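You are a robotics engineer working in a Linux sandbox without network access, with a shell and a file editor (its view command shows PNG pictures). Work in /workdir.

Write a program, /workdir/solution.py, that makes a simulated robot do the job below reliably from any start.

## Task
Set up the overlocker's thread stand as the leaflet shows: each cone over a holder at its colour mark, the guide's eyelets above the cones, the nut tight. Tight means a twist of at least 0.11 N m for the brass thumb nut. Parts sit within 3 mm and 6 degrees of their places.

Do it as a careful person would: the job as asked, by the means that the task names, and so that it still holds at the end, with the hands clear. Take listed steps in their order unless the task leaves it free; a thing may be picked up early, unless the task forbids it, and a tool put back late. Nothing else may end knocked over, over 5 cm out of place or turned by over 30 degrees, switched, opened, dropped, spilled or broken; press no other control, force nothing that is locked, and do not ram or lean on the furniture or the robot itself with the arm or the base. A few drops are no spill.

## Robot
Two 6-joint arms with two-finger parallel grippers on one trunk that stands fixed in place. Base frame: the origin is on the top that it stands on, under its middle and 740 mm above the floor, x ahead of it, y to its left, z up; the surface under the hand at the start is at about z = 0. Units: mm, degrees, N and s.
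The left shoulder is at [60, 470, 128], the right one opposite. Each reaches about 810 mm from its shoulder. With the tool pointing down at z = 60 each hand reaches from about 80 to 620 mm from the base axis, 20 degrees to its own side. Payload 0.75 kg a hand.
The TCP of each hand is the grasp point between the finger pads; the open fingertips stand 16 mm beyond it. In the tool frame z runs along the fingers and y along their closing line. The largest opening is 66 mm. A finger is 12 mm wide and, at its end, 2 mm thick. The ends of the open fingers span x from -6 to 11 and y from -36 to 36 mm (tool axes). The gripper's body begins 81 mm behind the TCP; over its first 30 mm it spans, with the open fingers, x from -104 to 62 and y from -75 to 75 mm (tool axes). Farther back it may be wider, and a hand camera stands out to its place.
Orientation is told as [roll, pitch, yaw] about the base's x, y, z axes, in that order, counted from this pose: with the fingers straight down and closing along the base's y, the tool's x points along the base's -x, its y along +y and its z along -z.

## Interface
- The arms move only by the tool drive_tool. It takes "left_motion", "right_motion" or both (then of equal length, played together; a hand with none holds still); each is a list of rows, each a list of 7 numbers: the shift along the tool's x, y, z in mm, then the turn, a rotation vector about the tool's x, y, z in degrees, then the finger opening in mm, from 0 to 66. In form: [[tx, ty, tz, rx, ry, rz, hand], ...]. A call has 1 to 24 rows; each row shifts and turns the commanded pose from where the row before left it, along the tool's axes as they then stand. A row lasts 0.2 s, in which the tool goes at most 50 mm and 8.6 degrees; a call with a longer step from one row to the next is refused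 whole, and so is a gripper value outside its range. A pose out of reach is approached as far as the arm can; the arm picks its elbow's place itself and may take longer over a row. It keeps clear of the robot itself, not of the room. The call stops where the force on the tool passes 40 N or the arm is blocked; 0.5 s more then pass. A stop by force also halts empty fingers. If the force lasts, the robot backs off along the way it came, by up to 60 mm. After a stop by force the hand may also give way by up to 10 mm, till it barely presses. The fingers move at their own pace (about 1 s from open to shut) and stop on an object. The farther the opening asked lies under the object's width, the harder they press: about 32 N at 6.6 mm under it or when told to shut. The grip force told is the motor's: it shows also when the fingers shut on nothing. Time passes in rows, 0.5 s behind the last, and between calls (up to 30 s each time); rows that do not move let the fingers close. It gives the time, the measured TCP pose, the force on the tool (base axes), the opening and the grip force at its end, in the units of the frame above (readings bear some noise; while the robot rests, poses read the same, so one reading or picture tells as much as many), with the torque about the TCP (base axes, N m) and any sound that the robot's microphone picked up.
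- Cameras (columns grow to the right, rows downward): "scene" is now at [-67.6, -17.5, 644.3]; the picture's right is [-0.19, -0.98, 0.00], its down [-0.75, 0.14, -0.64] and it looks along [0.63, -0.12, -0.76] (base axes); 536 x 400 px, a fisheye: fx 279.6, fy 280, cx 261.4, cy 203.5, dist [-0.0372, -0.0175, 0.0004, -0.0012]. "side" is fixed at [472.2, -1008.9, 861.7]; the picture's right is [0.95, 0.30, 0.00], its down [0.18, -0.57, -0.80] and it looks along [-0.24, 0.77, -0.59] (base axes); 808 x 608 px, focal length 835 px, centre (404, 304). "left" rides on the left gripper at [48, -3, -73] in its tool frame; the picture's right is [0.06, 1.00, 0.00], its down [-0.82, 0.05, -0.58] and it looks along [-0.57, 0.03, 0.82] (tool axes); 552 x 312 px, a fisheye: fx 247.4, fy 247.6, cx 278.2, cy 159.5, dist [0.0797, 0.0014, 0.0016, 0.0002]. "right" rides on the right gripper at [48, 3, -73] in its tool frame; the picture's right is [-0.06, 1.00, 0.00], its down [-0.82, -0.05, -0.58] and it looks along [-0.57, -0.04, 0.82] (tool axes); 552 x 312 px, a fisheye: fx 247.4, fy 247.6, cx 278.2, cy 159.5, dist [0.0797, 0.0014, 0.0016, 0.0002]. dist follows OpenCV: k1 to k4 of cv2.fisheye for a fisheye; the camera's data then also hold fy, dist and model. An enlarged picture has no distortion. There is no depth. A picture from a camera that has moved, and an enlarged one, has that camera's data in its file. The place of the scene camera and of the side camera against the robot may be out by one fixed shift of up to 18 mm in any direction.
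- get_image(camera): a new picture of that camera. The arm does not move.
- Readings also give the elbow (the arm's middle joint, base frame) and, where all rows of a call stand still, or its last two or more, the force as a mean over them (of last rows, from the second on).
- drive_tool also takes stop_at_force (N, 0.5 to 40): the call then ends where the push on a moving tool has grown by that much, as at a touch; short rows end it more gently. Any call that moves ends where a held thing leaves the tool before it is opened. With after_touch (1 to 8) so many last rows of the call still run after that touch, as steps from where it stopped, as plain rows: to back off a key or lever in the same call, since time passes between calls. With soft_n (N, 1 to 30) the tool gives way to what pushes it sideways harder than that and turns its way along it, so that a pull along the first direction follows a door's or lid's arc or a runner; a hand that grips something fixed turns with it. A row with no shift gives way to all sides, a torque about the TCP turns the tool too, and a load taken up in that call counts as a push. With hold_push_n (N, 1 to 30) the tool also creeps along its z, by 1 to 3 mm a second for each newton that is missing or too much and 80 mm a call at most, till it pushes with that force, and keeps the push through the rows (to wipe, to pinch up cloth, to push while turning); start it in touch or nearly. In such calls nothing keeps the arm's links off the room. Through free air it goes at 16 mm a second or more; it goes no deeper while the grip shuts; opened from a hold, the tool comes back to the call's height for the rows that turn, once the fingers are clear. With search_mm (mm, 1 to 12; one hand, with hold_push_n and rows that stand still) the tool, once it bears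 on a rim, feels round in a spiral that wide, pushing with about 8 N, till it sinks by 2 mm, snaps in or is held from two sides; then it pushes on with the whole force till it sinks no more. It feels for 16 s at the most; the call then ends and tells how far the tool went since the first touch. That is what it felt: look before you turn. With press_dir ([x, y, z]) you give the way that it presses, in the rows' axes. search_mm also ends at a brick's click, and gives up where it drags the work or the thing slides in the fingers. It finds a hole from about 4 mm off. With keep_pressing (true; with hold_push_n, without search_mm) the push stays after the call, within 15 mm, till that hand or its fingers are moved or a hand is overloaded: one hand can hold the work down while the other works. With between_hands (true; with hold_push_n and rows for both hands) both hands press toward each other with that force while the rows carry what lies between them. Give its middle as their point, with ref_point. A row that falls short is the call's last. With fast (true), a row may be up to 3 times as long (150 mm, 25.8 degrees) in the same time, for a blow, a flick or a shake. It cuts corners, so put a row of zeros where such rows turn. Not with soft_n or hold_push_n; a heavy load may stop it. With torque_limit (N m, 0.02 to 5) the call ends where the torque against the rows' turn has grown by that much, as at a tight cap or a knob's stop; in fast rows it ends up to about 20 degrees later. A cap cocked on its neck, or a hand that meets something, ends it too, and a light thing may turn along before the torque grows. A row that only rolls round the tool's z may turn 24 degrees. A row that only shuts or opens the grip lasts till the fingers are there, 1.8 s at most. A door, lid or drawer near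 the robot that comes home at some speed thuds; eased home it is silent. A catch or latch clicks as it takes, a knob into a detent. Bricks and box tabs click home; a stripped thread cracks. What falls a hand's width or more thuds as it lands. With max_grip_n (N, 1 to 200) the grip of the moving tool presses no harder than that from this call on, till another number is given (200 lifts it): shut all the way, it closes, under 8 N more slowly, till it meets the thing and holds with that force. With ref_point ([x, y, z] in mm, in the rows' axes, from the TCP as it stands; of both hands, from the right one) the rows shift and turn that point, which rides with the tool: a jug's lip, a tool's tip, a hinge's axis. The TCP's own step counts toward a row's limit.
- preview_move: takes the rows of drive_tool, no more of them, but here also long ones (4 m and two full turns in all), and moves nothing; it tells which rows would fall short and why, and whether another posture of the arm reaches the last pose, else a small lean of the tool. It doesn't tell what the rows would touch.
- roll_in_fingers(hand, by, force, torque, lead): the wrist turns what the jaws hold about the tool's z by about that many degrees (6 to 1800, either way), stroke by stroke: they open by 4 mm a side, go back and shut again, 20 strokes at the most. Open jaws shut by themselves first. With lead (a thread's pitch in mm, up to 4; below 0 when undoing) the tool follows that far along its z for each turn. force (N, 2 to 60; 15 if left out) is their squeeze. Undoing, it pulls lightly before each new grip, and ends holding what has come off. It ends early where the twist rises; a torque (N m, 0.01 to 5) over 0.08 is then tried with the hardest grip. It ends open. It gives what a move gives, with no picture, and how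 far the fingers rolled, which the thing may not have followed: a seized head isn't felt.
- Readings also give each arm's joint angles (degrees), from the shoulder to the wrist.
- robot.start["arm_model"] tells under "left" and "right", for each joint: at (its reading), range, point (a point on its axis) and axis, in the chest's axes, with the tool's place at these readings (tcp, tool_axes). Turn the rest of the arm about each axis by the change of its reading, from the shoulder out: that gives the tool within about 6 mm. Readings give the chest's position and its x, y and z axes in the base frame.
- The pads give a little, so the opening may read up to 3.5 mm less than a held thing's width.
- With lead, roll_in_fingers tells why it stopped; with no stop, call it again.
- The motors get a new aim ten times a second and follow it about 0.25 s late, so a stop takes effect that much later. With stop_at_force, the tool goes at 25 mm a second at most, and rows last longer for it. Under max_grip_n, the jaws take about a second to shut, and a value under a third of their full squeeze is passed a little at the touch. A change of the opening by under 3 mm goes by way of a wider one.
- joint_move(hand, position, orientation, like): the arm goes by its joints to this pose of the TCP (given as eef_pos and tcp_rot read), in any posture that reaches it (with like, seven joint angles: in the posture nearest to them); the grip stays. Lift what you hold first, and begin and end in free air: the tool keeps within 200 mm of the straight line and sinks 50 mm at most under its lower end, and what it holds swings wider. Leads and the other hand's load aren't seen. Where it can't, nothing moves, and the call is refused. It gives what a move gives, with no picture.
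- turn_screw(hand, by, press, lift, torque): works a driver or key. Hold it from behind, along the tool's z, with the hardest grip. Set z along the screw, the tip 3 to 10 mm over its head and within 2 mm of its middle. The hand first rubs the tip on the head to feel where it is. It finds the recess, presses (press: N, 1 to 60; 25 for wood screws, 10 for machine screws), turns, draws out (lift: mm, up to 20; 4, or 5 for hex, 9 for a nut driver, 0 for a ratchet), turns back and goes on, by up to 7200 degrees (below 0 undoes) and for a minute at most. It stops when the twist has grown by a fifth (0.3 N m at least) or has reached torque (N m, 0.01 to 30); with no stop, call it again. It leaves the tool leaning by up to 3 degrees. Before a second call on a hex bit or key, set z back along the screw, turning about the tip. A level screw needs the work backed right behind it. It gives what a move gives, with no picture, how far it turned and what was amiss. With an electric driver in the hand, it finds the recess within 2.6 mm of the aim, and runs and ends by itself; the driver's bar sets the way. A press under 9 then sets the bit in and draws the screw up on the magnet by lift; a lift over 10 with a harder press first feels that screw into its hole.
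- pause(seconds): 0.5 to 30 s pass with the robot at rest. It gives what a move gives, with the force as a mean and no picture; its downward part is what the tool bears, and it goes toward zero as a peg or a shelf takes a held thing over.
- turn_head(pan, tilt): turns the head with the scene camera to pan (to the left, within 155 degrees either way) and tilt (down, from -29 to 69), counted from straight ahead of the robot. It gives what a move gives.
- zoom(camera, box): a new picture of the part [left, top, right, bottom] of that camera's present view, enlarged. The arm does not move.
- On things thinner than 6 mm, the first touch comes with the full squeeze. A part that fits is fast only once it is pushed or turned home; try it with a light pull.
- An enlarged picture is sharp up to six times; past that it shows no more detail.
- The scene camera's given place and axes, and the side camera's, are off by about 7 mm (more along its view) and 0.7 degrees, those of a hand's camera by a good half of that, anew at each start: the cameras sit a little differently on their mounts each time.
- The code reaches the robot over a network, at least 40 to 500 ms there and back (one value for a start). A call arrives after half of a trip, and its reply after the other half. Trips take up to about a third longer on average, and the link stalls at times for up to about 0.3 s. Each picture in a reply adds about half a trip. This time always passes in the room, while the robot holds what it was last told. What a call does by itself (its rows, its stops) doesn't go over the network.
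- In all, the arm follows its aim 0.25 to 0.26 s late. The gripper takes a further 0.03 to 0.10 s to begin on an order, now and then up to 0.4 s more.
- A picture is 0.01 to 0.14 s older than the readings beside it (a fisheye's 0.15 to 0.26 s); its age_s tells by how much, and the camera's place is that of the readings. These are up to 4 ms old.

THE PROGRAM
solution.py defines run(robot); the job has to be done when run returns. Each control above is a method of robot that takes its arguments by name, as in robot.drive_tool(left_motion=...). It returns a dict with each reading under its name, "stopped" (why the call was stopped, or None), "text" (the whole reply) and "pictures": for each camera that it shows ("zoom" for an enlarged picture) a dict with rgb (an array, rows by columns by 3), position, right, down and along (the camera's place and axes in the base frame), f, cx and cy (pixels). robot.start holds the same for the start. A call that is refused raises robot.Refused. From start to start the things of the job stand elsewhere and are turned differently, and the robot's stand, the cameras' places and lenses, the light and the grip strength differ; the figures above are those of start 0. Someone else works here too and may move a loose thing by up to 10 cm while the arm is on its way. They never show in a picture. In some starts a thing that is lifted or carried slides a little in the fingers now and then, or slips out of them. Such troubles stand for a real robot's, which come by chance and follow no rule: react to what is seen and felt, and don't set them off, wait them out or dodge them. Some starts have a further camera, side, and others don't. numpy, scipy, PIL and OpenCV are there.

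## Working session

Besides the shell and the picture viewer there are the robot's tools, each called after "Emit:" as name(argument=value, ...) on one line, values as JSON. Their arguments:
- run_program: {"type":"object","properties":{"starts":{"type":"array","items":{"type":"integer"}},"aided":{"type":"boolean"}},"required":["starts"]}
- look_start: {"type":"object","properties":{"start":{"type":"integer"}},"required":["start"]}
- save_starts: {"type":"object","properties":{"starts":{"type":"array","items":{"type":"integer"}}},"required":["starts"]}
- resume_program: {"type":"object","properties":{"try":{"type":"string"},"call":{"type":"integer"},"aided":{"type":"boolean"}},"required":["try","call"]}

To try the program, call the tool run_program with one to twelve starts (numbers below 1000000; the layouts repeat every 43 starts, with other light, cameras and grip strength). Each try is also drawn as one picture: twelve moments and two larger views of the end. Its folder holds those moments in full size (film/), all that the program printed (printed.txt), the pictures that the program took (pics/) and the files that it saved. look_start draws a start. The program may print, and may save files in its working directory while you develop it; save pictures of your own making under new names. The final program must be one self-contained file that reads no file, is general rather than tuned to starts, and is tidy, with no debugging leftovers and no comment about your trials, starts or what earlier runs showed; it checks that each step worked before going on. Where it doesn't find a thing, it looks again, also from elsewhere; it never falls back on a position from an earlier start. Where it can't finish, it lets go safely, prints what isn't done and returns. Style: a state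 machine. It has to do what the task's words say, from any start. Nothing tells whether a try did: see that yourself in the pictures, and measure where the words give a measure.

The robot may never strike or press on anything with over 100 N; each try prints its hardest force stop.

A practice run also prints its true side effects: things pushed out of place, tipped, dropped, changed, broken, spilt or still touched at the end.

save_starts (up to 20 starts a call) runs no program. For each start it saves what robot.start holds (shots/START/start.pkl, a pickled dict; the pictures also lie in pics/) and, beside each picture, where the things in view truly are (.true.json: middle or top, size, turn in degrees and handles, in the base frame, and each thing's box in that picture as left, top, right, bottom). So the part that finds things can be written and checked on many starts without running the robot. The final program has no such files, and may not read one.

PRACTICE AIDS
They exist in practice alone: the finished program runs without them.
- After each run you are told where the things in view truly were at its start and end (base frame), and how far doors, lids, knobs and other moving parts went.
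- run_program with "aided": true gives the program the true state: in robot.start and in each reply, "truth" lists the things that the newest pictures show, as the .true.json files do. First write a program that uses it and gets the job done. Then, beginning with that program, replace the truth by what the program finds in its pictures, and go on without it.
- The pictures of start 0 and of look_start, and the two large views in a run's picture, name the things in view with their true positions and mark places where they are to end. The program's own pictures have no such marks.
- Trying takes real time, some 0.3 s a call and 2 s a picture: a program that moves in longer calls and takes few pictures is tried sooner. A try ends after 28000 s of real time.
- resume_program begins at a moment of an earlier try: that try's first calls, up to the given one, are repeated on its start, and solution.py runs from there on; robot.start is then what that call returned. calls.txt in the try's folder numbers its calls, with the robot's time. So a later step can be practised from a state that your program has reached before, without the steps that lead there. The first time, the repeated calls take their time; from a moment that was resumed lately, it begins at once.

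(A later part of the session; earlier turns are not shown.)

Emit:
run_program(starts=[191,192,193,194,195,196,197,198,199,200,201,215])

```text
start 191: the program ran to its end; ended at 2115 s after 1185 calls; force stops 2, the hardest at 59 N; side effects: none; picture: runs/056_start191/film.png
truly, at the start (base frame, mm): white cone holder middle [218.0, 300.0, 20.0], turned -69.0 degrees; white cone holder middle [229.0, 455.0, 20.0], turned -157.0 degrees; white cone holder middle [354.0, 365.0, 20.0], turned 91.0 degrees; white cone holder middle [355.0, 456.0, 20.0], turned -144.0 degrees; yellow thread cone middle [305.0, -352.0, 55.0], turned -141.0 degrees; teal thread cone middle [155.0, -111.0, 55.0], turned 179.0 degrees; black thread cone middle [163.0, -330.0, 55.0], turned -123.0 degrees; red thread cone middle [304.0, -237.0, 55.0], turned -123.0 degrees; silver lower mast middle [440.0, 385.0, 59.0], turned -90.0 degrees; black upper mast middle [440.0, 315.0, 53.0], turned -90.0 degrees; grey thread guide middle [426.0, -16.0, 7.0], turned -94.0 degrees; brass thumb nut middle [292.0, 320.0, 6.0], turned -152.0 degrees
truly, at the end (base frame, mm): white cone holder middle [218.0, 300.0, 20.0], turned -69.0 degrees; white cone holder middle [229.0, 455.0, 20.0], turned -157.0 degrees; white cone holder middle [354.0, 365.0, 20.0], turned 91.0 degrees; white cone holder middle [355.0, 456.0, 20.0], turned -144.0 degrees; yellow thread cone middle [305.0, -352.0, 55.0], turned -141.0 degrees; teal thread cone middle [155.0, -111.0, 55.0], turned 179.0 degrees; black thread cone middle [163.0, -330.0, 55.0], turned -123.0 degrees; red thread cone middle [304.0, -237.0, 55.0], turned -123.0 degrees; silver lower mast middle [355.0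, 50.0, 71.0], turned -92.0 degrees; black upper mast middle [355.0, 50.0, 155.0], turned -89.0 degrees; grey thread guide middle [326.0, 50.0, 183.0], turned -90.0 degrees; brass thumb nut middle [355.0, 50.0, 196.0], turned -18.0 degrees
#295 fetch: the fingers miss the nut
#565 turn_over: the thread does not take the nut
#585 carry: stopped in row 15 (left hand): the held thing left the tool; the commanded pose is now the measured one
#623 carry: stopped in row 4 (left hand): the force on the tool passed its limit at 46 N (the readings are from after the stop); the commanded pose is now the measured one
#627 carry: stopped in row 3 (left hand): the force on the tool passed its limit at 59 N (the readings are from after the stop); the commanded pose is now the measured one
#901 turn_over: the thread does not take the nut
#1185 The thread stand is set up.
#1185 end t2115 calls 1185 seated 4 troubles {'fetch': 1, 'turn_over': 2, 'carry': 3}

start 192: the program ran to its end; ended at 1448 s after 828 calls; force stops 0; side effects: none; picture: runs/056_start192/film.png
truly, at the start (base frame, mm): white cone holder middle [124.0, 235.0, 20.0], turned -12.0 degrees; white cone holder middle [131.0, 310.0, 20.0], turned -2.0 degrees; white cone holder middle [290.0, 305.0, 20.0], turned 105.0 degrees; white cone holder middle [214.0, 291.0, 20.0], turned -71.0 degrees; yellow thread cone middle [371.0, -356.0, 55.0], turned -77.0 degrees; teal thread cone middle [30.0, -130.0, 55.0], turned -73.0 degrees; black thread cone middle [60.0, -251.0, 55.0], turned -107.0 degrees; red thread cone middle [239.0, -281.0, 55.0], turned 24.0 degrees; silver lower mast middle [390.0, 285.0, 59.0], turned -90.0 degrees; black upper mast middle [390.0, 215.0, 53.0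], turned -90.0 degrees; grey thread guide middle [392.0, -94.0, 7.0], turned -92.0 degrees; brass thumb nut middle [383.0, 84.0, 6.0], turned 74.0 degrees; leaflet middle [586.0, 11.0, 133.0], turned -97.0 degrees
truly, at the end (base frame, mm): white cone holder middle [124.0, 235.0, 20.0], turned -12.0 degrees; white cone holder middle [131.0, 310.0, 20.0], turned -2.0 degrees; white cone holder middle [290.0, 305.0, 20.0], turned 105.0 degrees; white cone holder middle [214.0, 291.0, 20.0], turned -71.0 degrees; yellow thread cone middle [371.0, -356.0, 55.0], turned -77.0 degrees; teal thread cone middle [30.0, -130.0, 55.0], turned -73.0 degrees; black thread cone middle [60.0, -251.0, 55.0], turned -107.0 degrees; red thread cone middle [239.0, -281.0, 55.0], turned 24.0 degrees; silver lower mast middle [305.0, -50.0, 71.0], turned -92.0 degrees; black upper mast middle [305.0, -50.0, 155.0], turned -89.0 degrees; grey thread guide middle [275.0, -51.0, 183.0], turned -89.0 degrees; brass thumb nut middle [305.0, -50.0, 196.0], turned 132.0 degrees
#523 turn_over: the thread does not take the nut
#828 The thread stand is set up.
#828 end t1448 calls 828 seated 4 troubles {'turn_over': 1}

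start 193: the program ran to its end; ended at 1604 s after 832 calls; force stops 0; side effects: none; picture: runs/056_start193/film.png
truly, at the start (base frame, mm): white cone holder middle [167.0, 176.0, 20.0], turned 7.0 degrees; white cone holder middle [11.0, 185.0, 20.0], turned -70.0 degrees; white cone holder middle [168.0, 267.0, 20.0], turned 92.0 degrees; white cone holder middle [206.0, 355.0, 20.0], turned 147.0 degrees; yellow thread cone middle [413.0, -378.0, 55.0], turned 68.0 degrees; teal thread cone middle [75.0, -135.0, 55.0], turned 74.0 degrees; black thread cone middle [118.0, -271.0, 55.0], turned 162.0 degrees; red thread cone middle [247.0, -315.0, 55.0], turned 121.0 degrees; silver lower mast middle [340.0, 285.0, 59.0], turned -90.0 degrees; black upper mast middle [340.0, 215.0, 53.0], turned -90.0 degrees; grey thread guide middle [362.0, -98.0, 7.0], turned -90.0 degrees; brass thumb nut middle [334.0, 108.0, 6.0], turned 121.0 degrees; leaflet middle [552.0, -39.0, 133.0], turned -85.0 degrees
truly, at the end (base frame, mm): white cone holder middle [167.0, 176.0, 20.0], turned 7.0 degrees; white cone holder middle [11.0, 185.0, 20.0], turned -70.0 degrees; white cone holder middle [168.0, 267.0, 20.0], turned 92.0 degrees; white cone holder middle [206.0, 355.0, 20.0], turned 147.0 degrees; yellow thread cone middle [413.0, -378.0, 55.0], turned 68.0 degrees; teal thread cone middle [75.0, -135.0, 55.0], turned 74.0 degrees; black thread cone middle [118.0, -271.0, 55.0], turned 162.0 degrees; red thread cone middle [247.0, -315.0, 55.0], turned 121.0 degrees; silver lower mast middle [255.0, -50.0, 71.0], turned -89.0 degrees; black upper mast middle [255.0, -50.0, 155.0], turned -89.0 degrees; grey thread guide middle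 [226.0, -51.0, 183.0], turned -90.0 degrees; brass thumb nut middle [255.0, -50.0, 196.0], turned 170.0 degrees
#90 release: the left arm falls short
#528 turn_over: the thread does not take the nut
#603 fetch: the fingers miss the nut
#832 The thread stand is set up.
#832 end t1604 calls 832 seated 4 troubles {'release': 1, 'turn_over': 1, 'fetch': 1}

start 194: the program ran to its end; ended at 1455 s after 785 calls; force stops 0; side effects: none; picture: runs/056_start194/film.png
truly, at the start (base frame, mm): white cone holder middle [182.0, 159.0, 20.0], turned -167.0 degrees; white cone holder middle [266.0, 327.0, 20.0], turned -94.0 degrees; white cone holder middle [294.0, 190.0, 20.0], turned -126.0 degrees; white cone holder middle [366.0, 287.0, 20.0], turned -99.0 degrees; yellow thread cone middle [271.0, -348.0, 55.0], turned -34.0 degrees; teal thread cone middle [149.0, -103.0, 55.0], turned -104.0 degrees; black thread cone middle [38.0, -288.0, 55.0], turned 77.0 degrees; red thread cone middle [403.0, -335.0, 55.0], turned 141.0 degrees; silver lower mast middle [440.0, 285.0, 59.0], turned -90.0 degrees; black upper mast middle [440.0, 215.0, 53.0], turned -90.0 degrees; grey thread guide middle [446.0, -103.0, 7.0], turned -83.0 degrees; brass thumb nut middle [449.0, 117.0, 6.0], turned 125.0 degrees; leaflet middle [645.0, -140.0, 133.0], turned -81.0 degrees
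truly, at the end (base frame, mm): white cone holder middle [182.0, 159.0, 20.0], turned -167.0 degrees; white cone holder middle [266.0, 327.0, 20.0], turned -94.0 degrees; white cone holder middle [294.0, 190.0, 20.0], turned -126.0 degrees; white cone holder middle [366.0, 287.0, 20.0], turned -99.0 degrees; yellow thread cone middle [271.0, -348.0, 55.0], turned -34.0 degrees; teal thread cone middle [149.0, -103.0, 55.0], turned -104.0 degrees; black thread cone middle [38.0, -288.0, 55.0], turned 77.0 degrees; red thread cone middle [403.0, -335.0, 55.0], turned 141.0 degrees; silver lower mast middle [355.0, -50.0, 71.0], turned -91.0 degrees; black upper mast middle [355.0, -50.0, 155.0], turned -90.0 degrees; grey thread guide middle [325.0, -50.0, 183.0], turned -90.0 degrees; brass thumb nut middle [355.0, -50.0, 196.0], turned -129.0 degrees
#525 turn_over: the thread does not take the nut
#785 The thread stand is set up.
#785 end t1454 calls 785 seated 4 troubles {'turn_over': 1}

start 195: the program ran to its end; ended at 2197 s after 1287 calls; force stops 0; side effects: none; picture: runs/056_start195/film.png
truly, at the start (base frame, mm): white cone holder middle [176.0, 67.0, 20.0], turned 146.0 degrees; white cone holder middle [222.0, 287.0, 20.0], turned 25.0 degrees; white cone holder middle [213.0, 182.0, 20.0], turned 29.0 degrees; white cone holder middle [310.0, 169.0, 20.0], turned 59.0 degrees; yellow thread cone middle [445.0, -416.0, 55.0], turned -62.0 degrees; teal thread cone middle [192.0, -86.0, 55.0], turned 98.0 degrees; black thread cone middle [190.0, -351.0, 55.0], turned -72.0 degrees; red thread cone middle [183.0, -249.0, 55.0], turned 10.0 degrees; silver lower mast middle [440.0, 285.0, 59.0], turned -90.0 degrees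; black upper mast middle [440.0, 215.0, 53.0], turned -90.0 degrees; grey thread guide middle [444.0, -31.0, 7.0], turned -92.0 degrees; brass thumb nut middle [515.0, 43.0, 6.0], turned 177.0 degrees; leaflet middle [656.0, -65.0, 133.0], turned -90.0 degrees
truly, at the end (base frame, mm): white cone holder middle [176.0, 67.0, 20.0], turned 146.0 degrees; white cone holder middle [222.0, 287.0, 20.0], turned 25.0 degrees; white cone holder middle [213.0, 182.0, 20.0], turned 29.0 degrees; white cone holder middle [310.0, 169.0, 20.0], turned 59.0 degrees; yellow thread cone middle [445.0, -416.0, 55.0], turned -62.0 degrees; teal thread cone middle [192.0, -86.0, 55.0], turned 98.0 degrees; black thread cone middle [190.0, -351.0, 55.0], turned -72.0 degrees; red thread cone middle [183.0, -249.0, 55.0], turned 10.0 degrees; silver lower mast middle [355.0, -50.0, 71.0], turned -90.0 degrees; black upper mast middle [355.0, -50.0, 155.0], turned -90.0 degrees; grey thread guide middle [325.0, -50.0, 183.0], turned -90.0 degrees; brass thumb nut middle [318.0, 281.0, 11.0], turned 53.0 degrees
#548 turn_over: the thread does not take the nut
#786 choose: no nut is within reach
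#798 choose: no nut is within reach
#852 choose: no nut is within reach
#1066 fetch: the nut is not where it was
#1111 choose: no nut is within reach
#1287 Not done: no nut in its seat; the nut is not tight
#1287 end t2197 calls 1287 seated 3 troubles {'turn_over': 1, 'choose': 4, 'fetch': 1}

start 196: the program ran to its end; ended at 1577 s after 862 calls; force stops 0; side effects: none; picture: runs/056_start196/film.png
truly, at the start (base frame, mm): white cone holder middle [172.0, 108.0, 20.0], turned -31.0 degrees; white cone holder middle [320.0, 214.0, 20.0], turned -50.0 degrees; white cone holder middle [411.0, 82.0, 20.0], turned -72.0 degrees; white cone holder middle [416.0, 351.0, 20.0], turned -16.0 degrees; yellow thread cone middle [355.0, -443.0, 55.0], turned -105.0 degrees; teal thread cone middle [204.0, -320.0, 55.0], turned 5.0 degrees; black thread cone middle [252.0, -513.0, 55.0], turned -49.0 degrees; red thread cone middle [369.0, -346.0, 55.0], turned 33.0 degrees; silver lower mast middle [440.0, 235.0, 59.0], turned -90.0 degrees; black upper mast middle [440.0, 165.0, 53.0], turned -90.0 degrees; grey thread guide middle [463.0, -119.0, 7.0], turned -93.0 degrees; brass thumb nut middle [476.0, 80.0, 6.0], turned 96.0 degrees; leaflet middle [657.0, -188.0, 133.0], turned -93.0 degrees
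truly, at the end (base frame, mm): white cone holder middle [172.0, 108.0, 20.0], turned -31.0 degrees; white cone holder middle [320.0, 214.0, 20.0], turned -50.0 degrees; white cone holder middle [410.0, 79.0, 20.0], turned -73.0 degrees; white cone holder middle [416.0, 351.0, 20.0], turned -16.0 degrees; yellow thread cone middle [355.0, -443.0, 55.0], turned -105.0 degrees; teal thread cone middle [204.0, -320.0, 55.0], turned 5.0 degrees; black thread cone middle [252.0, -513.0, 55.0], turned -49.0 degrees; red thread cone middle [369.0, -346.0, 55.0], turned 33.0 degrees; silver lower mast middle [355.0, -100.0, 71.0], turned -90.0 degrees; black upper mast middle [355.0, -100.0, 155.0], turned -86.0 degrees; grey thread guide middle [325.0, -100.0, 183.0], turned -90.0 degrees; brass thumb nut middle [355.0, -100.0, 196.0], turned -172.0 degrees
#578 turn_over: the thread does not take the nut
#862 The thread stand is set up.
#862 end t1577 calls 862 seated 4 troubles {'turn_over': 1}

start 197: the program ran to its end; ended at 1656 s after 1192 calls; force stops 0; side effects: none; picture: runs/056_start197/film.png
truly, at the start (base frame, mm): white cone holder middle [134.0, 184.0, 20.0], turned 1.0 degrees; white cone holder middle [131.0, 306.0, 20.0], turned 72.0 degrees; white cone holder middle [302.0, 313.0, 20.0], turned -20.0 degrees; white cone holder middle [227.0, 466.0, 20.0], turned 42.0 degrees; yellow thread cone middle [394.0, -294.0, 55.0], turned 97.0 degrees; teal thread cone middle [139.0, -206.0, 55.0], turned -147.0 degrees; black thread cone middle [5.0, -264.0, 55.0], turned -175.0 degrees; red thread cone middle [248.0, -227.0, 55.0], turned 175.0 degrees; silver lower mast middle [390.0, 385.0, 59.0], turned -90.0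 degrees; black upper mast middle [390.0, 315.0, 53.0], turned -90.0 degrees; grey thread guide middle [406.0, -4.0, 7.0], turned -89.0 degrees; brass thumb nut middle [404.0, 239.0, 6.0], turned -87.0 degrees
truly, at the end (base frame, mm): white cone holder middle [134.0, 184.0, 20.0], turned 1.0 degrees; white cone holder middle [131.0, 306.0, 20.0], turned 72.0 degrees; white cone holder middle [302.0, 313.0, 20.0], turned -20.0 degrees; white cone holder middle [227.0, 466.0, 20.0], turned 42.0 degrees; yellow thread cone middle [394.0, -294.0, 55.0], turned 97.0 degrees; teal thread cone middle [139.0, -206.0, 55.0], turned -147.0 degrees; black thread cone middle [5.0, -264.0, 55.0], turned -175.0 degrees; red thread cone middle [248.0, -227.0, 55.0], turned 175.0 degrees; silver lower mast middle [305.0, 50.0, 71.0], turned -90.0 degrees; black upper mast middle [305.0, 50.0, 155.0], turned -90.0 degrees; grey thread guide middle [276.0, 50.0, 183.0], turned -90.0 degrees; brass thumb nut middle [212.0, 284.0, 11.0], turned -141.0 degrees
#598 choose: no nut is within reach
#632 choose: no nut is within reach
#685 fetch: the nut is not where it was
#906 choose: no nut is within reach
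#964 fetch: the nut is not where it was
#1019 choose: no nut is within reach
#1192 Not done: no nut in its seat; the nut is not tight
#1192 end t1656 calls 1192 seated 3 troubles {'choose': 4, 'fetch': 2}

start 198: the program ran to its end; ended at 848 s after 483 calls; force stops 0; side effects: none; picture: runs/056_start198/film.png
truly, at the start (base frame, mm): white cone holder middle [138.0, 238.0, 20.0], turned 176.0 degrees; white cone holder middle [211.0, 375.0, 20.0], turned -57.0 degrees; white cone holder middle [364.0, 158.0, 20.0], turned 10.0 degrees; white cone holder middle [220.0, 214.0, 20.0], turned -176.0 degrees; yellow thread cone middle [388.0, -421.0, 55.0], turned 145.0 degrees; teal thread cone middle [73.0, -102.0, 55.0], turned -135.0 degrees; black thread cone middle [0.0, -294.0, 55.0], turned 133.0 degrees; red thread cone middle [369.0, -323.0, 55.0], turned 92.0 degrees; silver lower mast middle [340.0, 335.0, 59.0], turned -90.0 degrees; black upper mast middle [340.0, 265.0, 53.0], turned -90.0 degrees; grey thread guide middle [339.0, -119.0, 7.0], turned -90.0 degrees; brass thumb nut middle [396.0, 60.0, 6.0], turned -48.0 degrees
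truly, at the end (base frame, mm): white cone holder middle [138.0, 238.0, 20.0], turned 176.0 degrees; white cone holder middle [211.0, 375.0, 20.0], turned -57.0 degrees; white cone holder middle [364.0, 158.0, 20.0], turned 10.0 degrees; white cone holder middle [220.0, 214.0, 20.0], turned -176.0 degrees; yellow thread cone middle [388.0, -421.0, 55.0], turned 145.0 degrees; teal thread cone middle [73.0, -102.0, 55.0], turned -135.0 degrees; black thread cone middle [0.0, -294.0, 55.0], turned 133.0 degrees; red thread cone middle [369.0, -323.0, 55.0], turned 92.0 degrees; silver lower mast middle [255.0, 0.0, 71.0], turned -92.0 degrees; black upper mast middle [255.0, 0.0, 155.0], turned -89.0 degrees; grey thread guide middle [226.0, 0.0, 183.0], turned -89.0 degrees; brass thumb nut middle [255.0, 0.0, 196.0], turned -61.0 degrees
#132 carry: stopped in row 1 (right hand): the held thing left the tool; the commanded pose is now the measured one
#483 The thread stand is set up.
#483 end t848 calls 483 seated 4 troubles {'carry': 1}

start 199: the program ran to its end; ended at 1441 s after 797 calls; force stops 0; side effects: none; picture: runs/056_start199/film.png
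truly, at the start (base frame, mm): white cone holder middle [232.0, 241.0, 20.0], turned -141.0 degrees; white cone holder middle [149.0, 341.0, 20.0], turned -160.0 degrees; white cone holder middle [431.0, 165.0, 20.0], turned -153.0 degrees; white cone holder middle [333.0, 310.0, 20.0], turned 0.0 degrees; yellow thread cone middle [448.0, -336.0, 55.0], turned 8.0 degrees; teal thread cone middle [144.0, -236.0, 55.0], turned -165.0 degrees; black thread cone middle [356.0, -375.0, 55.0], turned 63.0 degrees; red thread cone middle [305.0, -251.0, 55.0], turned 38.0 degrees; silver lower mast middle [440.0, 335.0, 59.0], turned -90.0 degrees; black upper mast middle [440.0, 265.0, 53.0], turned -90.0 degrees; grey thread guide middle [458.0, -93.0, 7.0], turned -90.0 degrees; brass thumb nut middle [450.0, 101.0, 6.0], turned 24.0 degrees; leaflet middle [651.0, -23.0, 133.0], turned -84.0 degrees
truly, at the end (base frame, mm): white cone holder middle [232.0, 241.0, 20.0], turned -141.0 degrees; white cone holder middle [149.0, 341.0, 20.0], turned -160.0 degrees; white cone holder middle [431.0, 165.0, 20.0], turned -153.0 degrees; white cone holder middle [333.0, 310.0, 20.0], turned 0.0 degrees; yellow thread cone middle [448.0, -336.0, 55.0], turned 8.0 degrees; teal thread cone middle [144.0, -236.0, 55.0], turned -165.0 degrees; black thread cone middle [356.0, -375.0, 55.0], turned 63.0 degrees; red thread cone middle [305.0, -251.0, 55.0], turned 38.0 degrees; silver lower mast middle [355.0, 0.0, 71.0], turned -90.0 degrees; black upper mast middle [355.0, 0.0, 155.0], turned -89.0 degrees; grey thread guide middle [326.0, -1.0, 183.0], turned -89.0 degrees; brass thumb nut middle [355.0, 0.0, 196.0], turned -26.0 degrees
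#534 turn_over: the thread does not take the nut
#797 The thread stand is set up.
#797 end t1441 calls 797 seated 4 troubles {'turn_over': 1}

start 200: the program ran to its end; ended at 1692 s after 905 calls; force stops 0; side effects: none; picture: runs/056_start200/film.png
truly, at the start (base frame, mm): white cone holder middle [192.0, 236.0, 20.0], turned 7.0 degrees; white cone holder middle [199.0, 407.0, 20.0], turned 46.0 degrees; white cone holder middle [363.0, 242.0, 20.0], turned 127.0 degrees; white cone holder middle [329.0, 340.0, 20.0], turned 73.0 degrees; yellow thread cone middle [287.0, -352.0, 55.0], turned 102.0 degrees; teal thread cone middle [105.0, -82.0, 55.0], turned 86.0 degrees; black thread cone middle [66.0, -292.0, 55.0], turned -49.0 degrees; red thread cone middle [338.0, -271.0, 55.0], turned 2.0 degrees; silver lower mast middle [440.0, 335.0, 59.0], turned -90.0 degrees; black upper mast middle [440.0, 265.0, 53.0], turned -90.0 degrees; grey thread guide middle [449.0, -56.0, 7.0], turned 107.0 degrees; brass thumb nut middle [476.0, 145.0, 6.0], turned -111.0 degrees
truly, at the end (base frame, mm): white cone holder middle [192.0, 236.0, 20.0], turned 7.0 degrees; white cone holder middle [199.0, 407.0, 20.0], turned 46.0 degrees; white cone holder middle [363.0, 242.0, 20.0], turned 127.0 degrees; white cone holder middle [329.0, 340.0, 20.0], turned 73.0 degrees; yellow thread cone middle [287.0, -352.0, 55.0], turned 102.0 degrees; teal thread cone middle [105.0, -82.0, 55.0], turned 86.0 degrees; black thread cone middle [66.0, -292.0, 55.0], turned -49.0 degrees; red thread cone middle [338.0, -271.0, 55.0], turned 2.0 degrees; silver lower mast middle [355.0, 0.0, 71.0], turned -90.0 degrees; black upper mast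 middle [355.0, 0.0, 155.0], turned -90.0 degrees; grey thread guide middle [326.0, 0.0, 183.0], turned -89.0 degrees; brass thumb nut middle [355.0, 0.0, 196.0], turned 93.0 degrees
#600 turn_over: the thread does not take the nut
#880 straighten: the guide does not stand straight
#905 The thread stand is set up.
#905 end t1692 calls 905 seated 4 troubles {'turn_over': 1, 'straighten': 1}

start 201: the program ran to its end; ended at 1486 s after 824 calls; force stops 0; side effects: none; picture: runs/056_start201/film.png
truly, at the start (base frame, mm): white cone holder middle [152.0, 146.0, 20.0], turned -106.0 degrees; white cone holder middle [221.0, 267.0, 20.0], turned 155.0 degrees; white cone holder middle [358.0, 200.0, 20.0], turned -51.0 degrees; white cone holder middle [302.0, 403.0, 20.0], turned -7.0 degrees; yellow thread cone middle [334.0, -412.0, 55.0], turned -94.0 degrees; teal thread cone middle [171.0, -92.0, 55.0], turned 176.0 degrees; black thread cone middle [218.0, -428.0, 55.0], turned 100.0 degrees; red thread cone middle [426.0, -346.0, 55.0], turned 123.0 degrees; silver lower mast middle [440.0, 285.0, 59.0], turned -90.0 degrees; black upper mast middle [440.0, 215.0, 53.0], turned -90.0 degrees; grey thread guide middle [442.0, -82.0, 7.0], turned -90.0 degrees; brass thumb nut middle [425.0, 151.0, 6.0], turned 12.0 degrees; leaflet middle [653.0, -12.0, 133.0], turned -87.0 degrees
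truly, at the end (base frame, mm): white cone holder middle [152.0, 146.0, 20.0], turned -106.0 degrees; white cone holder middle [221.0, 267.0, 20.0], turned 155.0 degrees; white cone holder middle [358.0, 200.0, 20.0], turned -51.0 degrees; white cone holder middle [302.0, 403.0, 20.0], turned -7.0 degrees; yellow thread cone middle [334.0, -412.0, 55.0], turned -94.0 degrees; teal thread cone middle [171.0, -92.0, 55.0], turned 176.0 degrees; black thread cone middle [218.0, -428.0, 55.0], turned 100.0 degrees; red thread cone middle [426.0, -346.0, 55.0], turned 123.0 degrees; silver lower mast middle [355.0, -50.0, 71.0], turned -92.0 degrees; black upper mast middle [355.0, -50.0, 155.0], turned -88.0 degrees; grey thread guide middle [325.0, -50.0, 183.0], turned -90.0 degrees; brass thumb nut middle [355.0, -50.0, 196.0], turned -164.0 degrees
#564 turn_over: the thread does not take the nut
#824 The thread stand is set up.
#824 end t1486 calls 824 seated 4 troubles {'turn_over': 1}

start 215: the program ran to its end; ended at 434 s after 225 calls; force stops 0; side effects: none; picture: runs/056_start215/film.png
truly, at the start (base frame, mm): white cone holder middle [166.0, 143.0, 20.0], turned 92.0 degrees; white cone holder middle [210.0, 284.0, 20.0], turned -92.0 degrees; white cone holder middle [354.0, 215.0, 20.0], turned -85.0 degrees; white cone holder middle [317.0, 311.0, 20.0], turned 98.0 degrees; yellow thread cone middle [282.0, -354.0, 55.0], turned 110.0 degrees; teal thread cone middle [144.0, -153.0, 55.0], turned 39.0 degrees; black thread cone middle [141.0, -313.0, 55.0], turned -139.0 degrees; red thread cone middle [386.0, -236.0, 55.0], turned -101.0 degrees; silver lower mast middle [440.0, 335.0, 59.0], turned -90.0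 degrees; black upper mast middle [440.0, 265.0, 53.0], turned -90.0 degrees; grey thread guide middle [469.0, -50.0, 7.0], turned -95.0 degrees; brass thumb nut middle [391.0, 53.0, 6.0], turned -176.0 degrees; leaflet middle [640.0, -93.0, 133.0], turned -91.0 degrees
truly, at the end (base frame, mm): white cone holder middle [166.0, 143.0, 20.0], turned 92.0 degrees; white cone holder middle [210.0, 284.0, 20.0], turned -92.0 degrees; white cone holder middle [354.0, 215.0, 20.0], turned -85.0 degrees; white cone holder middle [317.0, 311.0, 20.0], turned 98.0 degrees; yellow thread cone middle [282.0, -354.0, 55.0], turned 110.0 degrees; teal thread cone middle [144.0, -153.0, 55.0], turned 39.0 degrees; black thread cone middle [141.0, -313.0, 55.0], turned -139.0 degrees; red thread cone middle [386.0, -236.0, 55.0], turned -101.0 degrees; silver lower mast middle [355.0, 1.0, 71.0], turned -90.0 degrees; black upper mast middle [355.0, 0.0, 155.0], turned -90.0 degrees; grey thread guide middle [325.0, 0.0, 183.0], turned -90.0 degrees; brass thumb nut middle [391.0, 53.0, 6.0], turned -176.0 degrees
#67 fetch: the left arm cannot reach [401.  55.  41.]
#188 choose: no nut is within reach
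#195 fetch: the left arm has no free way to [395.  50.  72.]
#200 fetch: the left arm has no free way to [395.  50.  72.]
#205 fetch: the left arm has no free way to [386.  51.  74.]
#210 fetch: the left arm has no free way to [386.  51.  74.]
#215 fetch: the left arm has no free way to [395.  50.  72.]
#220 fetch: the left arm has no free way to [391.  51.  73.]
#225 fetch: the left arm has no free way to [391.  51.  73.]
#225 end t434 calls 225 seated 3 troubles {'fetch': 8, 'choose': 1}
```

```bash
cd /workdir; for s in 195 197 215; do echo == $s; grep -E "fetch NUT|PRINT|sNUT|fallen#|finds#.*NUT" runs/056_start$s/log.txt | cut -c1-190 | head -60; done
```

```text
== 195
   scene finds#21 NUT [(0.91, 519.0, 38.0, 0.0, 4)]
#62 t96 r131 fetch NUT left lean 144 turn 15 from [519.  38.  12.] to [115. 203.  11.] RELAY axis [ 0. -0. -1.] -> [ 0.89 -0.46  0.  ] pinch [0.  0.  2.5]
   find#68 sNUT 0.79 n143 [-1.69 -0.04  2.68  1.   -0.22 -6.69]
   find#78 sNUT 0.62 n91 [ 0.45  0.28 -2.07  1.26  0.27 -0.41]
   find#80 sNUT 0.62 n84 [ 0.15  0.15 -2.41  1.57 -3.18  1.98]
#93 t161 r201 fetch NUT left lean 90 turn 15 from [115. 203.  11.] to [ 70. 281.  11.] RELAY axis [ 0.89 -0.46  0.  ] -> [ 0.05 -1.    0.  ] pinch [0. 0. 7.]
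   find#97 sNUT 0.83 n127 [-1.55  2.59  0.12  0.29 -0.01  1.85]
   find#106 sNUT 0.92 n95 [ 0.21  0.16 -0.54  0.21  0.14  0.  ]
#119 t209 r253 fetch NUT left lean 45 turn 15 from [ 70. 281.  11.] to [120. 225.   0.] RELAY axis [ 0.05 -1.    0.  ] -> [0. 0. 1.] pinch [0. 0. 7.]
   find#124 sNUT 0.85 n131 [-1.25  0.16  1.03 -0.23  0.06  0.01]
   find#132 sNUT 1.00 n104 [-0.01  0.33 -0.21  0.25 -0.17 -0.  ]
#144 t256 r299 fetch NUT left lean 0 turn -35 from [120. 225.   0.] to [ 95. 100.   0.] RELAY axis [0. 0. 1.] -> [0. 0. 1.] pinch [0.  0.  9.5]
   find#148 sNUT 0.80 n146 [ 1.6  -0.5   0.66  0.26  0.15  0.01]
   find#161 sNUT 0.82 n98 [-0.2   0.05 -0.02 -0.05  0.42 -0.  ]
#289 t514 r564 fetch NUT right lean 12 turn 136 from [ 95. 100.   0.] to [358. -55. 195.] 
   find#294 sNUT 0.84 n153 [-0.28  2.16  1.06 -0.39 -0.16 -0.  ]
   find#306 sNUT 0.77 n86 [-0.07  0.28 -1.47 -0.12 -0.42  0.  ]
   find#323 sNUT 0.69 n121 [ 1.69 -2.34 -0.96  0.07 -0.04 -1.01]
PRINT turn_over: the thread does not take the nut
#555 t1088 r1182 fetch NUT left lean 144 turn 75 from [358. -55. 202.] to [115. 178.  11.] RELAY axis [-0. -0. -1.] -> [ 0.88 -0.48  0.  ] pinch [0.  0.  2.5]
   find#559 sNUT 0.89 n127 [ 0.08  0.46 -0.22  1.55 -0.82  0.02]
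   find#570 sNUT 0.60 n80 [-0.25  0.36 -0.47 -1.7  -0.5   0.  ]
   find#572 sNUT 0.61 n90 [ -0.04   0.01  -0.83 -19.05  -6.1    1.02]
#584 t1148 r1250 fetch NUT left lean 90 turn 75 from [115. 178.  11.] to [315. 279.  11.] RELAY axis [ 0.88 -0.48  0.  ] -> [ 0.8 -0.6  0. ] pinch [0. 0. 7.]
   find#588 sNUT 0.83 n128 [-1.52 -0.72  2.02 -0.14 -0.3  -0.72]
   find#597 sNUT 0.91 n91 [ 0.07  0.81 -0.32 -0.02  0.1   0.  ]
#609 t1196 r1293 fetch NUT left lean 90 turn 75 from [315. 279.  11.] to [315. 279.  11.] RELAY axis [ 0.8 -0.6  0. ] -> [ 0.8 -0.6  0. ] pinch [0. 0. 7.]
   find#613 sNUT 0.84 n129 [-0.85  0.97  0.17 -0.22  0.26 -1.55]
   find#622 sNUT 0.94 n96 [ 0.04  0.09 -0.07  0.04 -0.1   0.  ]
#634 t1241 r1328 fetch NUT left lean 90 turn 75 from [315. 279.  11.] to [315. 279.  11.] RELAY axis [ 0.8 -0.6  0. ] -> [ 0.8 -0.6  0. ] pinch [0. 0. 7.]
   find#638 sNUT 0.87 n133 [ 0.12  1.38  0.02 -0.07  0.14 -3.29]
   find#648 sNUT 0.89 n93 [-0.18 -0.96 -0.23 -0.22 -0.25  0.  ]
#660 t1287 r1365 fetch NUT left lean 90 turn 75 from [315. 279.  11.] to [315. 279.  11.] RELAY axis [ 0.8 -0.6  0. ] -> [ 0.8 -0.6  0. ] pinch [0. 0. 7.]
   find#664 sNUT 0.82 n124 [-1.65  0.9  -1.22 -0.15  0.56 -0.43]
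   find#673 sNUT 0.93 n95 [0.01 0.12 0.31 0.   0.03 0.  ]
#685 t1331 r1403 fetch NUT left lean 90 turn 75 from [315. 279.  11.] to [315. 279.  11.] RELAY axis [ 0.8 -0.6  0. ] -> [ 0.8 -0.6  0. ] pinch [0. 0. 7.]
   find#689 sNUT 0.83 n125 [-0.28  0.5   0.06 -0.3  -0.11 -0.29]
   find#698 sNUT 0.92 n92 [ 0.04  0.01  0.05 -0.11 -0.47  0.  ]
#710 t1375 r1449 fetch NUT left lean 90 turn 75 from [315. 279.  11.] to [315. 279.  11.] RELAY axis [ 0.8 -0.6  0. ] -> [ 0.8 -0.6  0. ] pinch [0. 0. 7.]
   find#714 sNUT 0.88 n134 [-0.4   0.76 -0.33 -0.14  0.49 -3.14]
   find#724 sNUT 0.94 n97 [-0.09 -0.43  0.54 -0.03 -0.33  0.  ]
#736 t1420 r1496 fetch NUT left lean 90 turn 75 from [315. 279.  11.] to [315. 279.  11.] RELAY axis [ 0.8 -0.6  0. ] -> [ 0.8 -0.6  0. ] pinch [0. 0. 7.]
   find#740 sNUT 0.80 n121 [-0.96  0.74 -0.14 -0.22  0.45 -0.03]
   find#749 sNUT 0.93 n94 [-0.04 -0.06  0.45  0.09  0.13  0.  ]
#761 t1464 r1545 fetch NUT left lean 90 turn 75 from [315. 279.  11.] to [315. 279.  11.] RELAY axis [ 0.8 -0.6  0. ] -> [ 0.8 -0.6  0. ] pinch [0. 0. 7.]
   find#765 sNUT 0.81 n126 [ 0.6   0.37 -0.57 -0.37  0.03 -0.13]
   find#774 sNUT 0.95 n97 [-0.15 -0.02  0.29  0.18  0.07  0.  ]
PRINT choose: no nut is within reach
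   scene finds#794 NUT [(0.82, 438.0, -399.0, 0.0, -38)]
   scene fallen#798 NUT 2 0.67 [334. 283. -11.] axis [0.   0.02 1.  ]
PRINT choose: no nut is within reach
   scene finds#808 NUT [(0.67, 424.0, -412.0, 0.0, -39)]
   scene fallen#812 NUT 2 0.75 [328. 280.  -2.] axis [ 0.08 -0.03  1.  ]
   scene finds#820 NUT [(0.77, 442.0, -400.0, 0.0, -38)]
   scene fallen#824 NUT 2 0.77 [317. 273.   8.] axis [0.92 0.37 0.11]
   left fallen#834 NUT 3 0.85 [318. 279.  11.] axis [ 0.8 -0.6  0. ]
   right fallen#845 NUT 3 0.00
   scene finds#852 NUT [(1.0, 430.0, -435.0, 0.0, -43)]
PRINT choose: no nut is within reach
   scene finds#862 NUT [(0.74, 328.0, 278.0, 0.0, 35)]
== 197
   scene finds#21 NUT [(0.93, 413.0, 228.0, 0.0, 25)]
#62 t82 r127 fetch NUT left lean 144 turn 255 from [413. 228.  12.] to [ 65. 204.  11.] RELAY axis [ 0. -0. -1.] -> [ 0.79 -0.61  0.  ] pinch [0.  0.  2.5]
   find#67 sNUT 0.81 n145 [-0.1   1.26 -0.72 -1.2  -1.44 -0.06]
   find#80 sNUT 0.63 n91 [-0.35 -0.27 -0.41  0.09  2.33 -0.04]
   find#82 sNUT 0.59 n82 [-0.36 -0.36  0.01 -1.77  1.33  3.53]
#95 t140 r196 fetch NUT left lean 90 turn 255 from [ 65. 204.  11.] to [216. 280.  11.] RELAY axis [ 0.79 -0.61  0.  ] -> [ 0.63 -0.77  0.  ] pinch [0. 0. 7.]
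   find#99 sNUT 0.79 n118 [-5.74  0.78 -0.6  -0.07  0.5  -0.04]
   find#108 sNUT 0.94 n98 [-0.09 -0.14  0.04  0.02  0.15  0.  ]
#121 t185 r245 fetch NUT left lean 90 turn 255 from [216. 280.  11.] to [216. 280.  11.] RELAY axis [ 0.63 -0.77  0.  ] -> [ 0.63 -0.77  0.  ] pinch [0. 0. 7.]
   find#125 sNUT 0.76 n113 [-0.6   1.08 -0.4  -0.17  0.19  0.  ]
   find#134 sNUT 0.94 n97 [ 0.   -0.37 -0.31 -0.03 -0.37  0.  ]
#146 t226 r285 fetch NUT left lean 90 turn 255 from [216. 280.  11.] to [216. 280.  11.] RELAY axis [ 0.63 -0.77  0.  ] -> [ 0.63 -0.77  0.  ] pinch [0. 0. 7.]
   find#150 sNUT 0.77 n119 [-0.54  0.13 -1.   -0.1   0.17  0.02]
   find#159 sNUT 0.93 n96 [ 0.11  0.31 -0.31 -0.11 -0.    0.  ]
#172 t266 r328 fetch NUT left lean 90 turn 255 from [216. 280.  11.] to [216. 280.  11.] RELAY axis [ 0.63 -0.77  0.  ] -> [ 0.63 -0.77  0.  ] pinch [0. 0. 7.]
   find#176 sNUT 0.77 n115 [ 0.03  0.18 -0.21 -0.21 -0.18 -0.02]
   find#185 sNUT 0.96 n101 [ 0.02  0.17 -0.2  -0.02  0.12  0.  ]
#198 t306 r369 fetch NUT left lean 90 turn 255 from [216. 280.  11.] to [216. 280.  11.] RELAY axis [ 0.63 -0.77  0.  ] -> [ 0.63 -0.77  0.  ] pinch [0. 0. 7.]
   find#202 sNUT 0.77 n117 [ 0.19  0.38 -1.   -0.17 -0.14 -0.  ]
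   find#212 sNUT 0.94 n95 [-0.11 -0.16  0.04 -0.08  0.29  0.  ]
#225 t348 r411 fetch NUT left lean 90 turn 255 from [216. 280.  11.] to [216. 280.  11.] RELAY axis [ 0.63 -0.77  0.  ] -> [ 0.63 -0.77  0.  ] pinch [0. 0. 7.]
   find#229 sNUT 0.77 n116 [-0.08  1.12  0.14 -0.19 -0.17  0.52]
   find#238 sNUT 0.94 n96 [-0.12 -0.6  -0.01  0.04  0.13  0.  ]
#251 t388 r452 fetch NUT left lean 90 turn 255 from [216. 280.  11.] to [216. 280.  11.] RELAY axis [ 0.63 -0.77  0.  ] -> [ 0.63 -0.77  0.  ] pinch [0. 0. 7.]
   find#255 sNUT 0.79 n118 [-0.43  0.71 -0.95 -0.19 -0.13  0.15]
   find#264 sNUT 0.93 n95 [ 0.02 -0.26  0.21 -0.15 -0.53  0.  ]
#277 t430 r495 fetch NUT left lean 90 turn 255 from [216. 280.  11.] to [216. 280.  11.] RELAY axis [ 0.63 -0.77  0.  ] -> [ 0.63 -0.77  0.  ] pinch [0. 0. 7.]
   find#281 sNUT 0.73 n110 [-0.76  0.75 -1.01 -0.15 -0.01  0.03]
   find#290 sNUT 0.93 n96 [-0.01 -0.18 -0.47 -0.   -0.16  0.  ]
#303 t471 r537 fetch NUT left lean 90 turn 255 from [216. 280.  11.] to [216. 280.  11.] RELAY axis [ 0.63 -0.77  0.  ] -> [ 0.63 -0.77  0.  ] pinch [0. 0. 7.]
   find#307 sNUT 0.77 n116 [-0.15  0.36  1.5  -0.07  0.17 -0.01]
   find#315 sNUT 0.93 n96 [-0.01  0.11 -0.19 -0.01  0.24  0.  ]
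#328 t510 r578 fetch NUT left lean 90 turn 255 from [216. 280.  11.] to [216. 280.  11.] RELAY axis [ 0.63 -0.77  0.  ] -> [ 0.63 -0.77  0.  ] pinch [0. 0. 7.]
   find#332 sNUT 0.79 n120 [ 0.01  0.36  0.87 -0.15  0.06 -0.  ]
   find#341 sNUT 0.97 n102 [-0.02  0.05  0.54 -0.02  0.09  0.  ]
#354 t551 r622 fetch NUT left lean 90 turn 255 from [216. 280.  11.] to [216. 280.  11.] RELAY axis [ 0.63 -0.77  0.  ] -> [ 0.63 -0.77  0.  ] pinch [0. 0. 7.]
   find#358 sNUT 0.78 n117 [ 0.14  0.38  0.68 -0.12  0.05  0.01]
   find#367 sNUT 0.95 n98 [-0.03 -0.16  0.07  0.02  0.16 -0.  ]
#380 t592 r664 fetch NUT left lean 90 turn 255 from [216. 280.  11.] to [216. 280.  11.] RELAY axis [ 0.63 -0.77  0.  ] -> [ 0.63 -0.77  0.  ] pinch [0. 0. 7.]
   find#384 sNUT 0.75 n113 [ 0.34  0.27 -0.37 -0.17 -0.2  -0.  ]
   find#393 sNUT 0.98 n102 [-0.06 -0.09  0.22  0.02 -0.01 -0.  ]
#406 t633 r704 fetch NUT left lean 90 turn 255 from [216. 280.  11.] to [216. 280.  11.] RELAY axis [ 0.63 -0.77  0.  ] -> [ 0.63 -0.77  0.  ] pinch [0. 0. 7.]
   find#410 sNUT 0.77 n117 [-1.07  0.98 -0.   -0.18 -0.3   0.01]
   find#419 sNUT 0.95 n98 [-0.06 -0.32  0.17 -0.04  0.24  0.  ]
PRINT choose: no nut is within reach
   scene finds#607 NUT [(0.74, 379.0, -313.0, 0.0, -36)]
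   scene fallen#611 NUT 2 0.82 [223. 268.  11.] axis [-0.72  0.69  0.04]
   scene finds#618 NUT [(0.6, 225.0, 272.0, 0.0, 43)]
   scene fallen#622 NUT 2 0.65 [221. 276.  -9.] axis [0.02 0.05 1.  ]
   left fallen#632 NUT 3 0.93 [222. 267.  13.] axis [-0.62  0.78 -0.  ]
PRINT choose: no nut is within reach
   scene finds#644 NUT [(0.67, 225.0, 272.0, 0.0, 44)]
   scene fallen#648 NUT 2 0.57 [234. 274.   0.] axis [-0.99  0.12  0.07]
   scene finds#655 NUT [(0.64, 383.0, -287.0, 0.0, -32)]
   scene fallen#659 NUT 2 0.69 [219. 263.  21.] axis [-0.73  0.68  0.06]
   left fallen#669 NUT 3 0.50 [212. 276.  -3.] axis [ 0.64 -0.76 -0.02]
   scene finds#679 NUT [(0.95, 487.0, -348.0, 0.0, -34)]
#679 t1034 r1130 fetch NUT right lean 21 turn 120 from [ 487. -348.    0.] to [311.  39. 195.] 
   find#683 sNUT 0.08 n27 [ 5.64  8.71  0.28 -0.   -0.01 -0.  ]
   find#685 sNUT 0.19 n59 [-2.13 28.57  0.2   0.   -0.   -0.  ]
== 215
   scene finds#21 NUT [(0.87, 376.0, 51.0, 0.0, 7)]
#62 t80 r114 fetch NUT left lean 144 turn 165 from [376.  51.  12.] to [ 65. 204.  11.] RELAY axis [ 0. -0. -1.] -> [ 0.79 -0.61  0.  ] pinch [0.  0.  2.5]
   find#67 sNUT 0.69 n124 [-0.99  2.9   2.59  0.58 -0.17  9.38]
PRINT fetch: the left arm cannot reach [401.  55.  41.]
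PRINT choose: no nut is within reach
   scene finds#193 NUT [(0.89, 376.0, 51.0, 0.0, 7)]
   scene fallen#194 NUT 2 0.00 [435. 171.  11.] axis [0.87 0.5  0.  ]
#194 t288 r365 fetch NUT left lean -16 turn -10 from [376.  51.   0.] to [ 70. 250.   0.] RELAY axis [0. 0. 1.] -> [0. 0. 1.] pinch [0.  0.  9.5]
PRINT fetch: the left arm has no free way to [395.  50.  72.]
#199 t311 r398 fetch NUT left lean -16 turn -10 from [376.  51.   0.] to [ 70. 250.   0.] RELAY axis [0. 0. 1.] -> [0. 0. 1.] pinch [0.  0.  9.5]
PRINT fetch: the left arm has no free way to [395.  50.  72.]
#204 t332 r436 fetch NUT left lean -8 turn -10 from [376.  51.   0.] to [ 70. 250.   0.] RELAY axis [0. 0. 1.] -> [0. 0. 1.] pinch [0.  0.  9.5]
PRINT fetch: the left arm has no free way to [386.  51.  74.]
#209 t355 r472 fetch NUT left lean -8 turn -10 from [376.  51.   0.] to [ 70. 250.   0.] RELAY axis [0. 0. 1.] -> [0. 0. 1.] pinch [0.  0.  9.5]
PRINT fetch: the left arm has no free way to [386.  51.  74.]
#214 t376 r511 fetch NUT left lean -16 turn -10 from [376.  51.   0.] to [ 70. 250.   0.] RELAY axis [0. 0. 1.] -> [0. 0. 1.] pinch [0.  0.  9.5]
PRINT fetch: the left arm has no free way to [395.  50.  72.]
#219 t399 r547 fetch NUT left lean -12 turn -10 from [376.  51.   0.] to [ 70. 250.   0.] RELAY axis [0. 0. 1.] -> [0. 0. 1.] pinch [0.  0.  9.5]
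PRINT fetch: the left arm has no free way to [391.  51.  73.]
#224 t420 r583 fetch NUT left lean -12 turn -10 from [376.  51.   0.] to [ 70. 250.   0.] RELAY axis [0. 0. 1.] -> [0. 0. 1.] pinch [0.  0.  9.5]
PRINT fetch: the left arm has no free way to [391.  51.  73.]
PRINT end t434 calls 225 seated 3 troubles {'fetch': 8, 'choose': 1}
```

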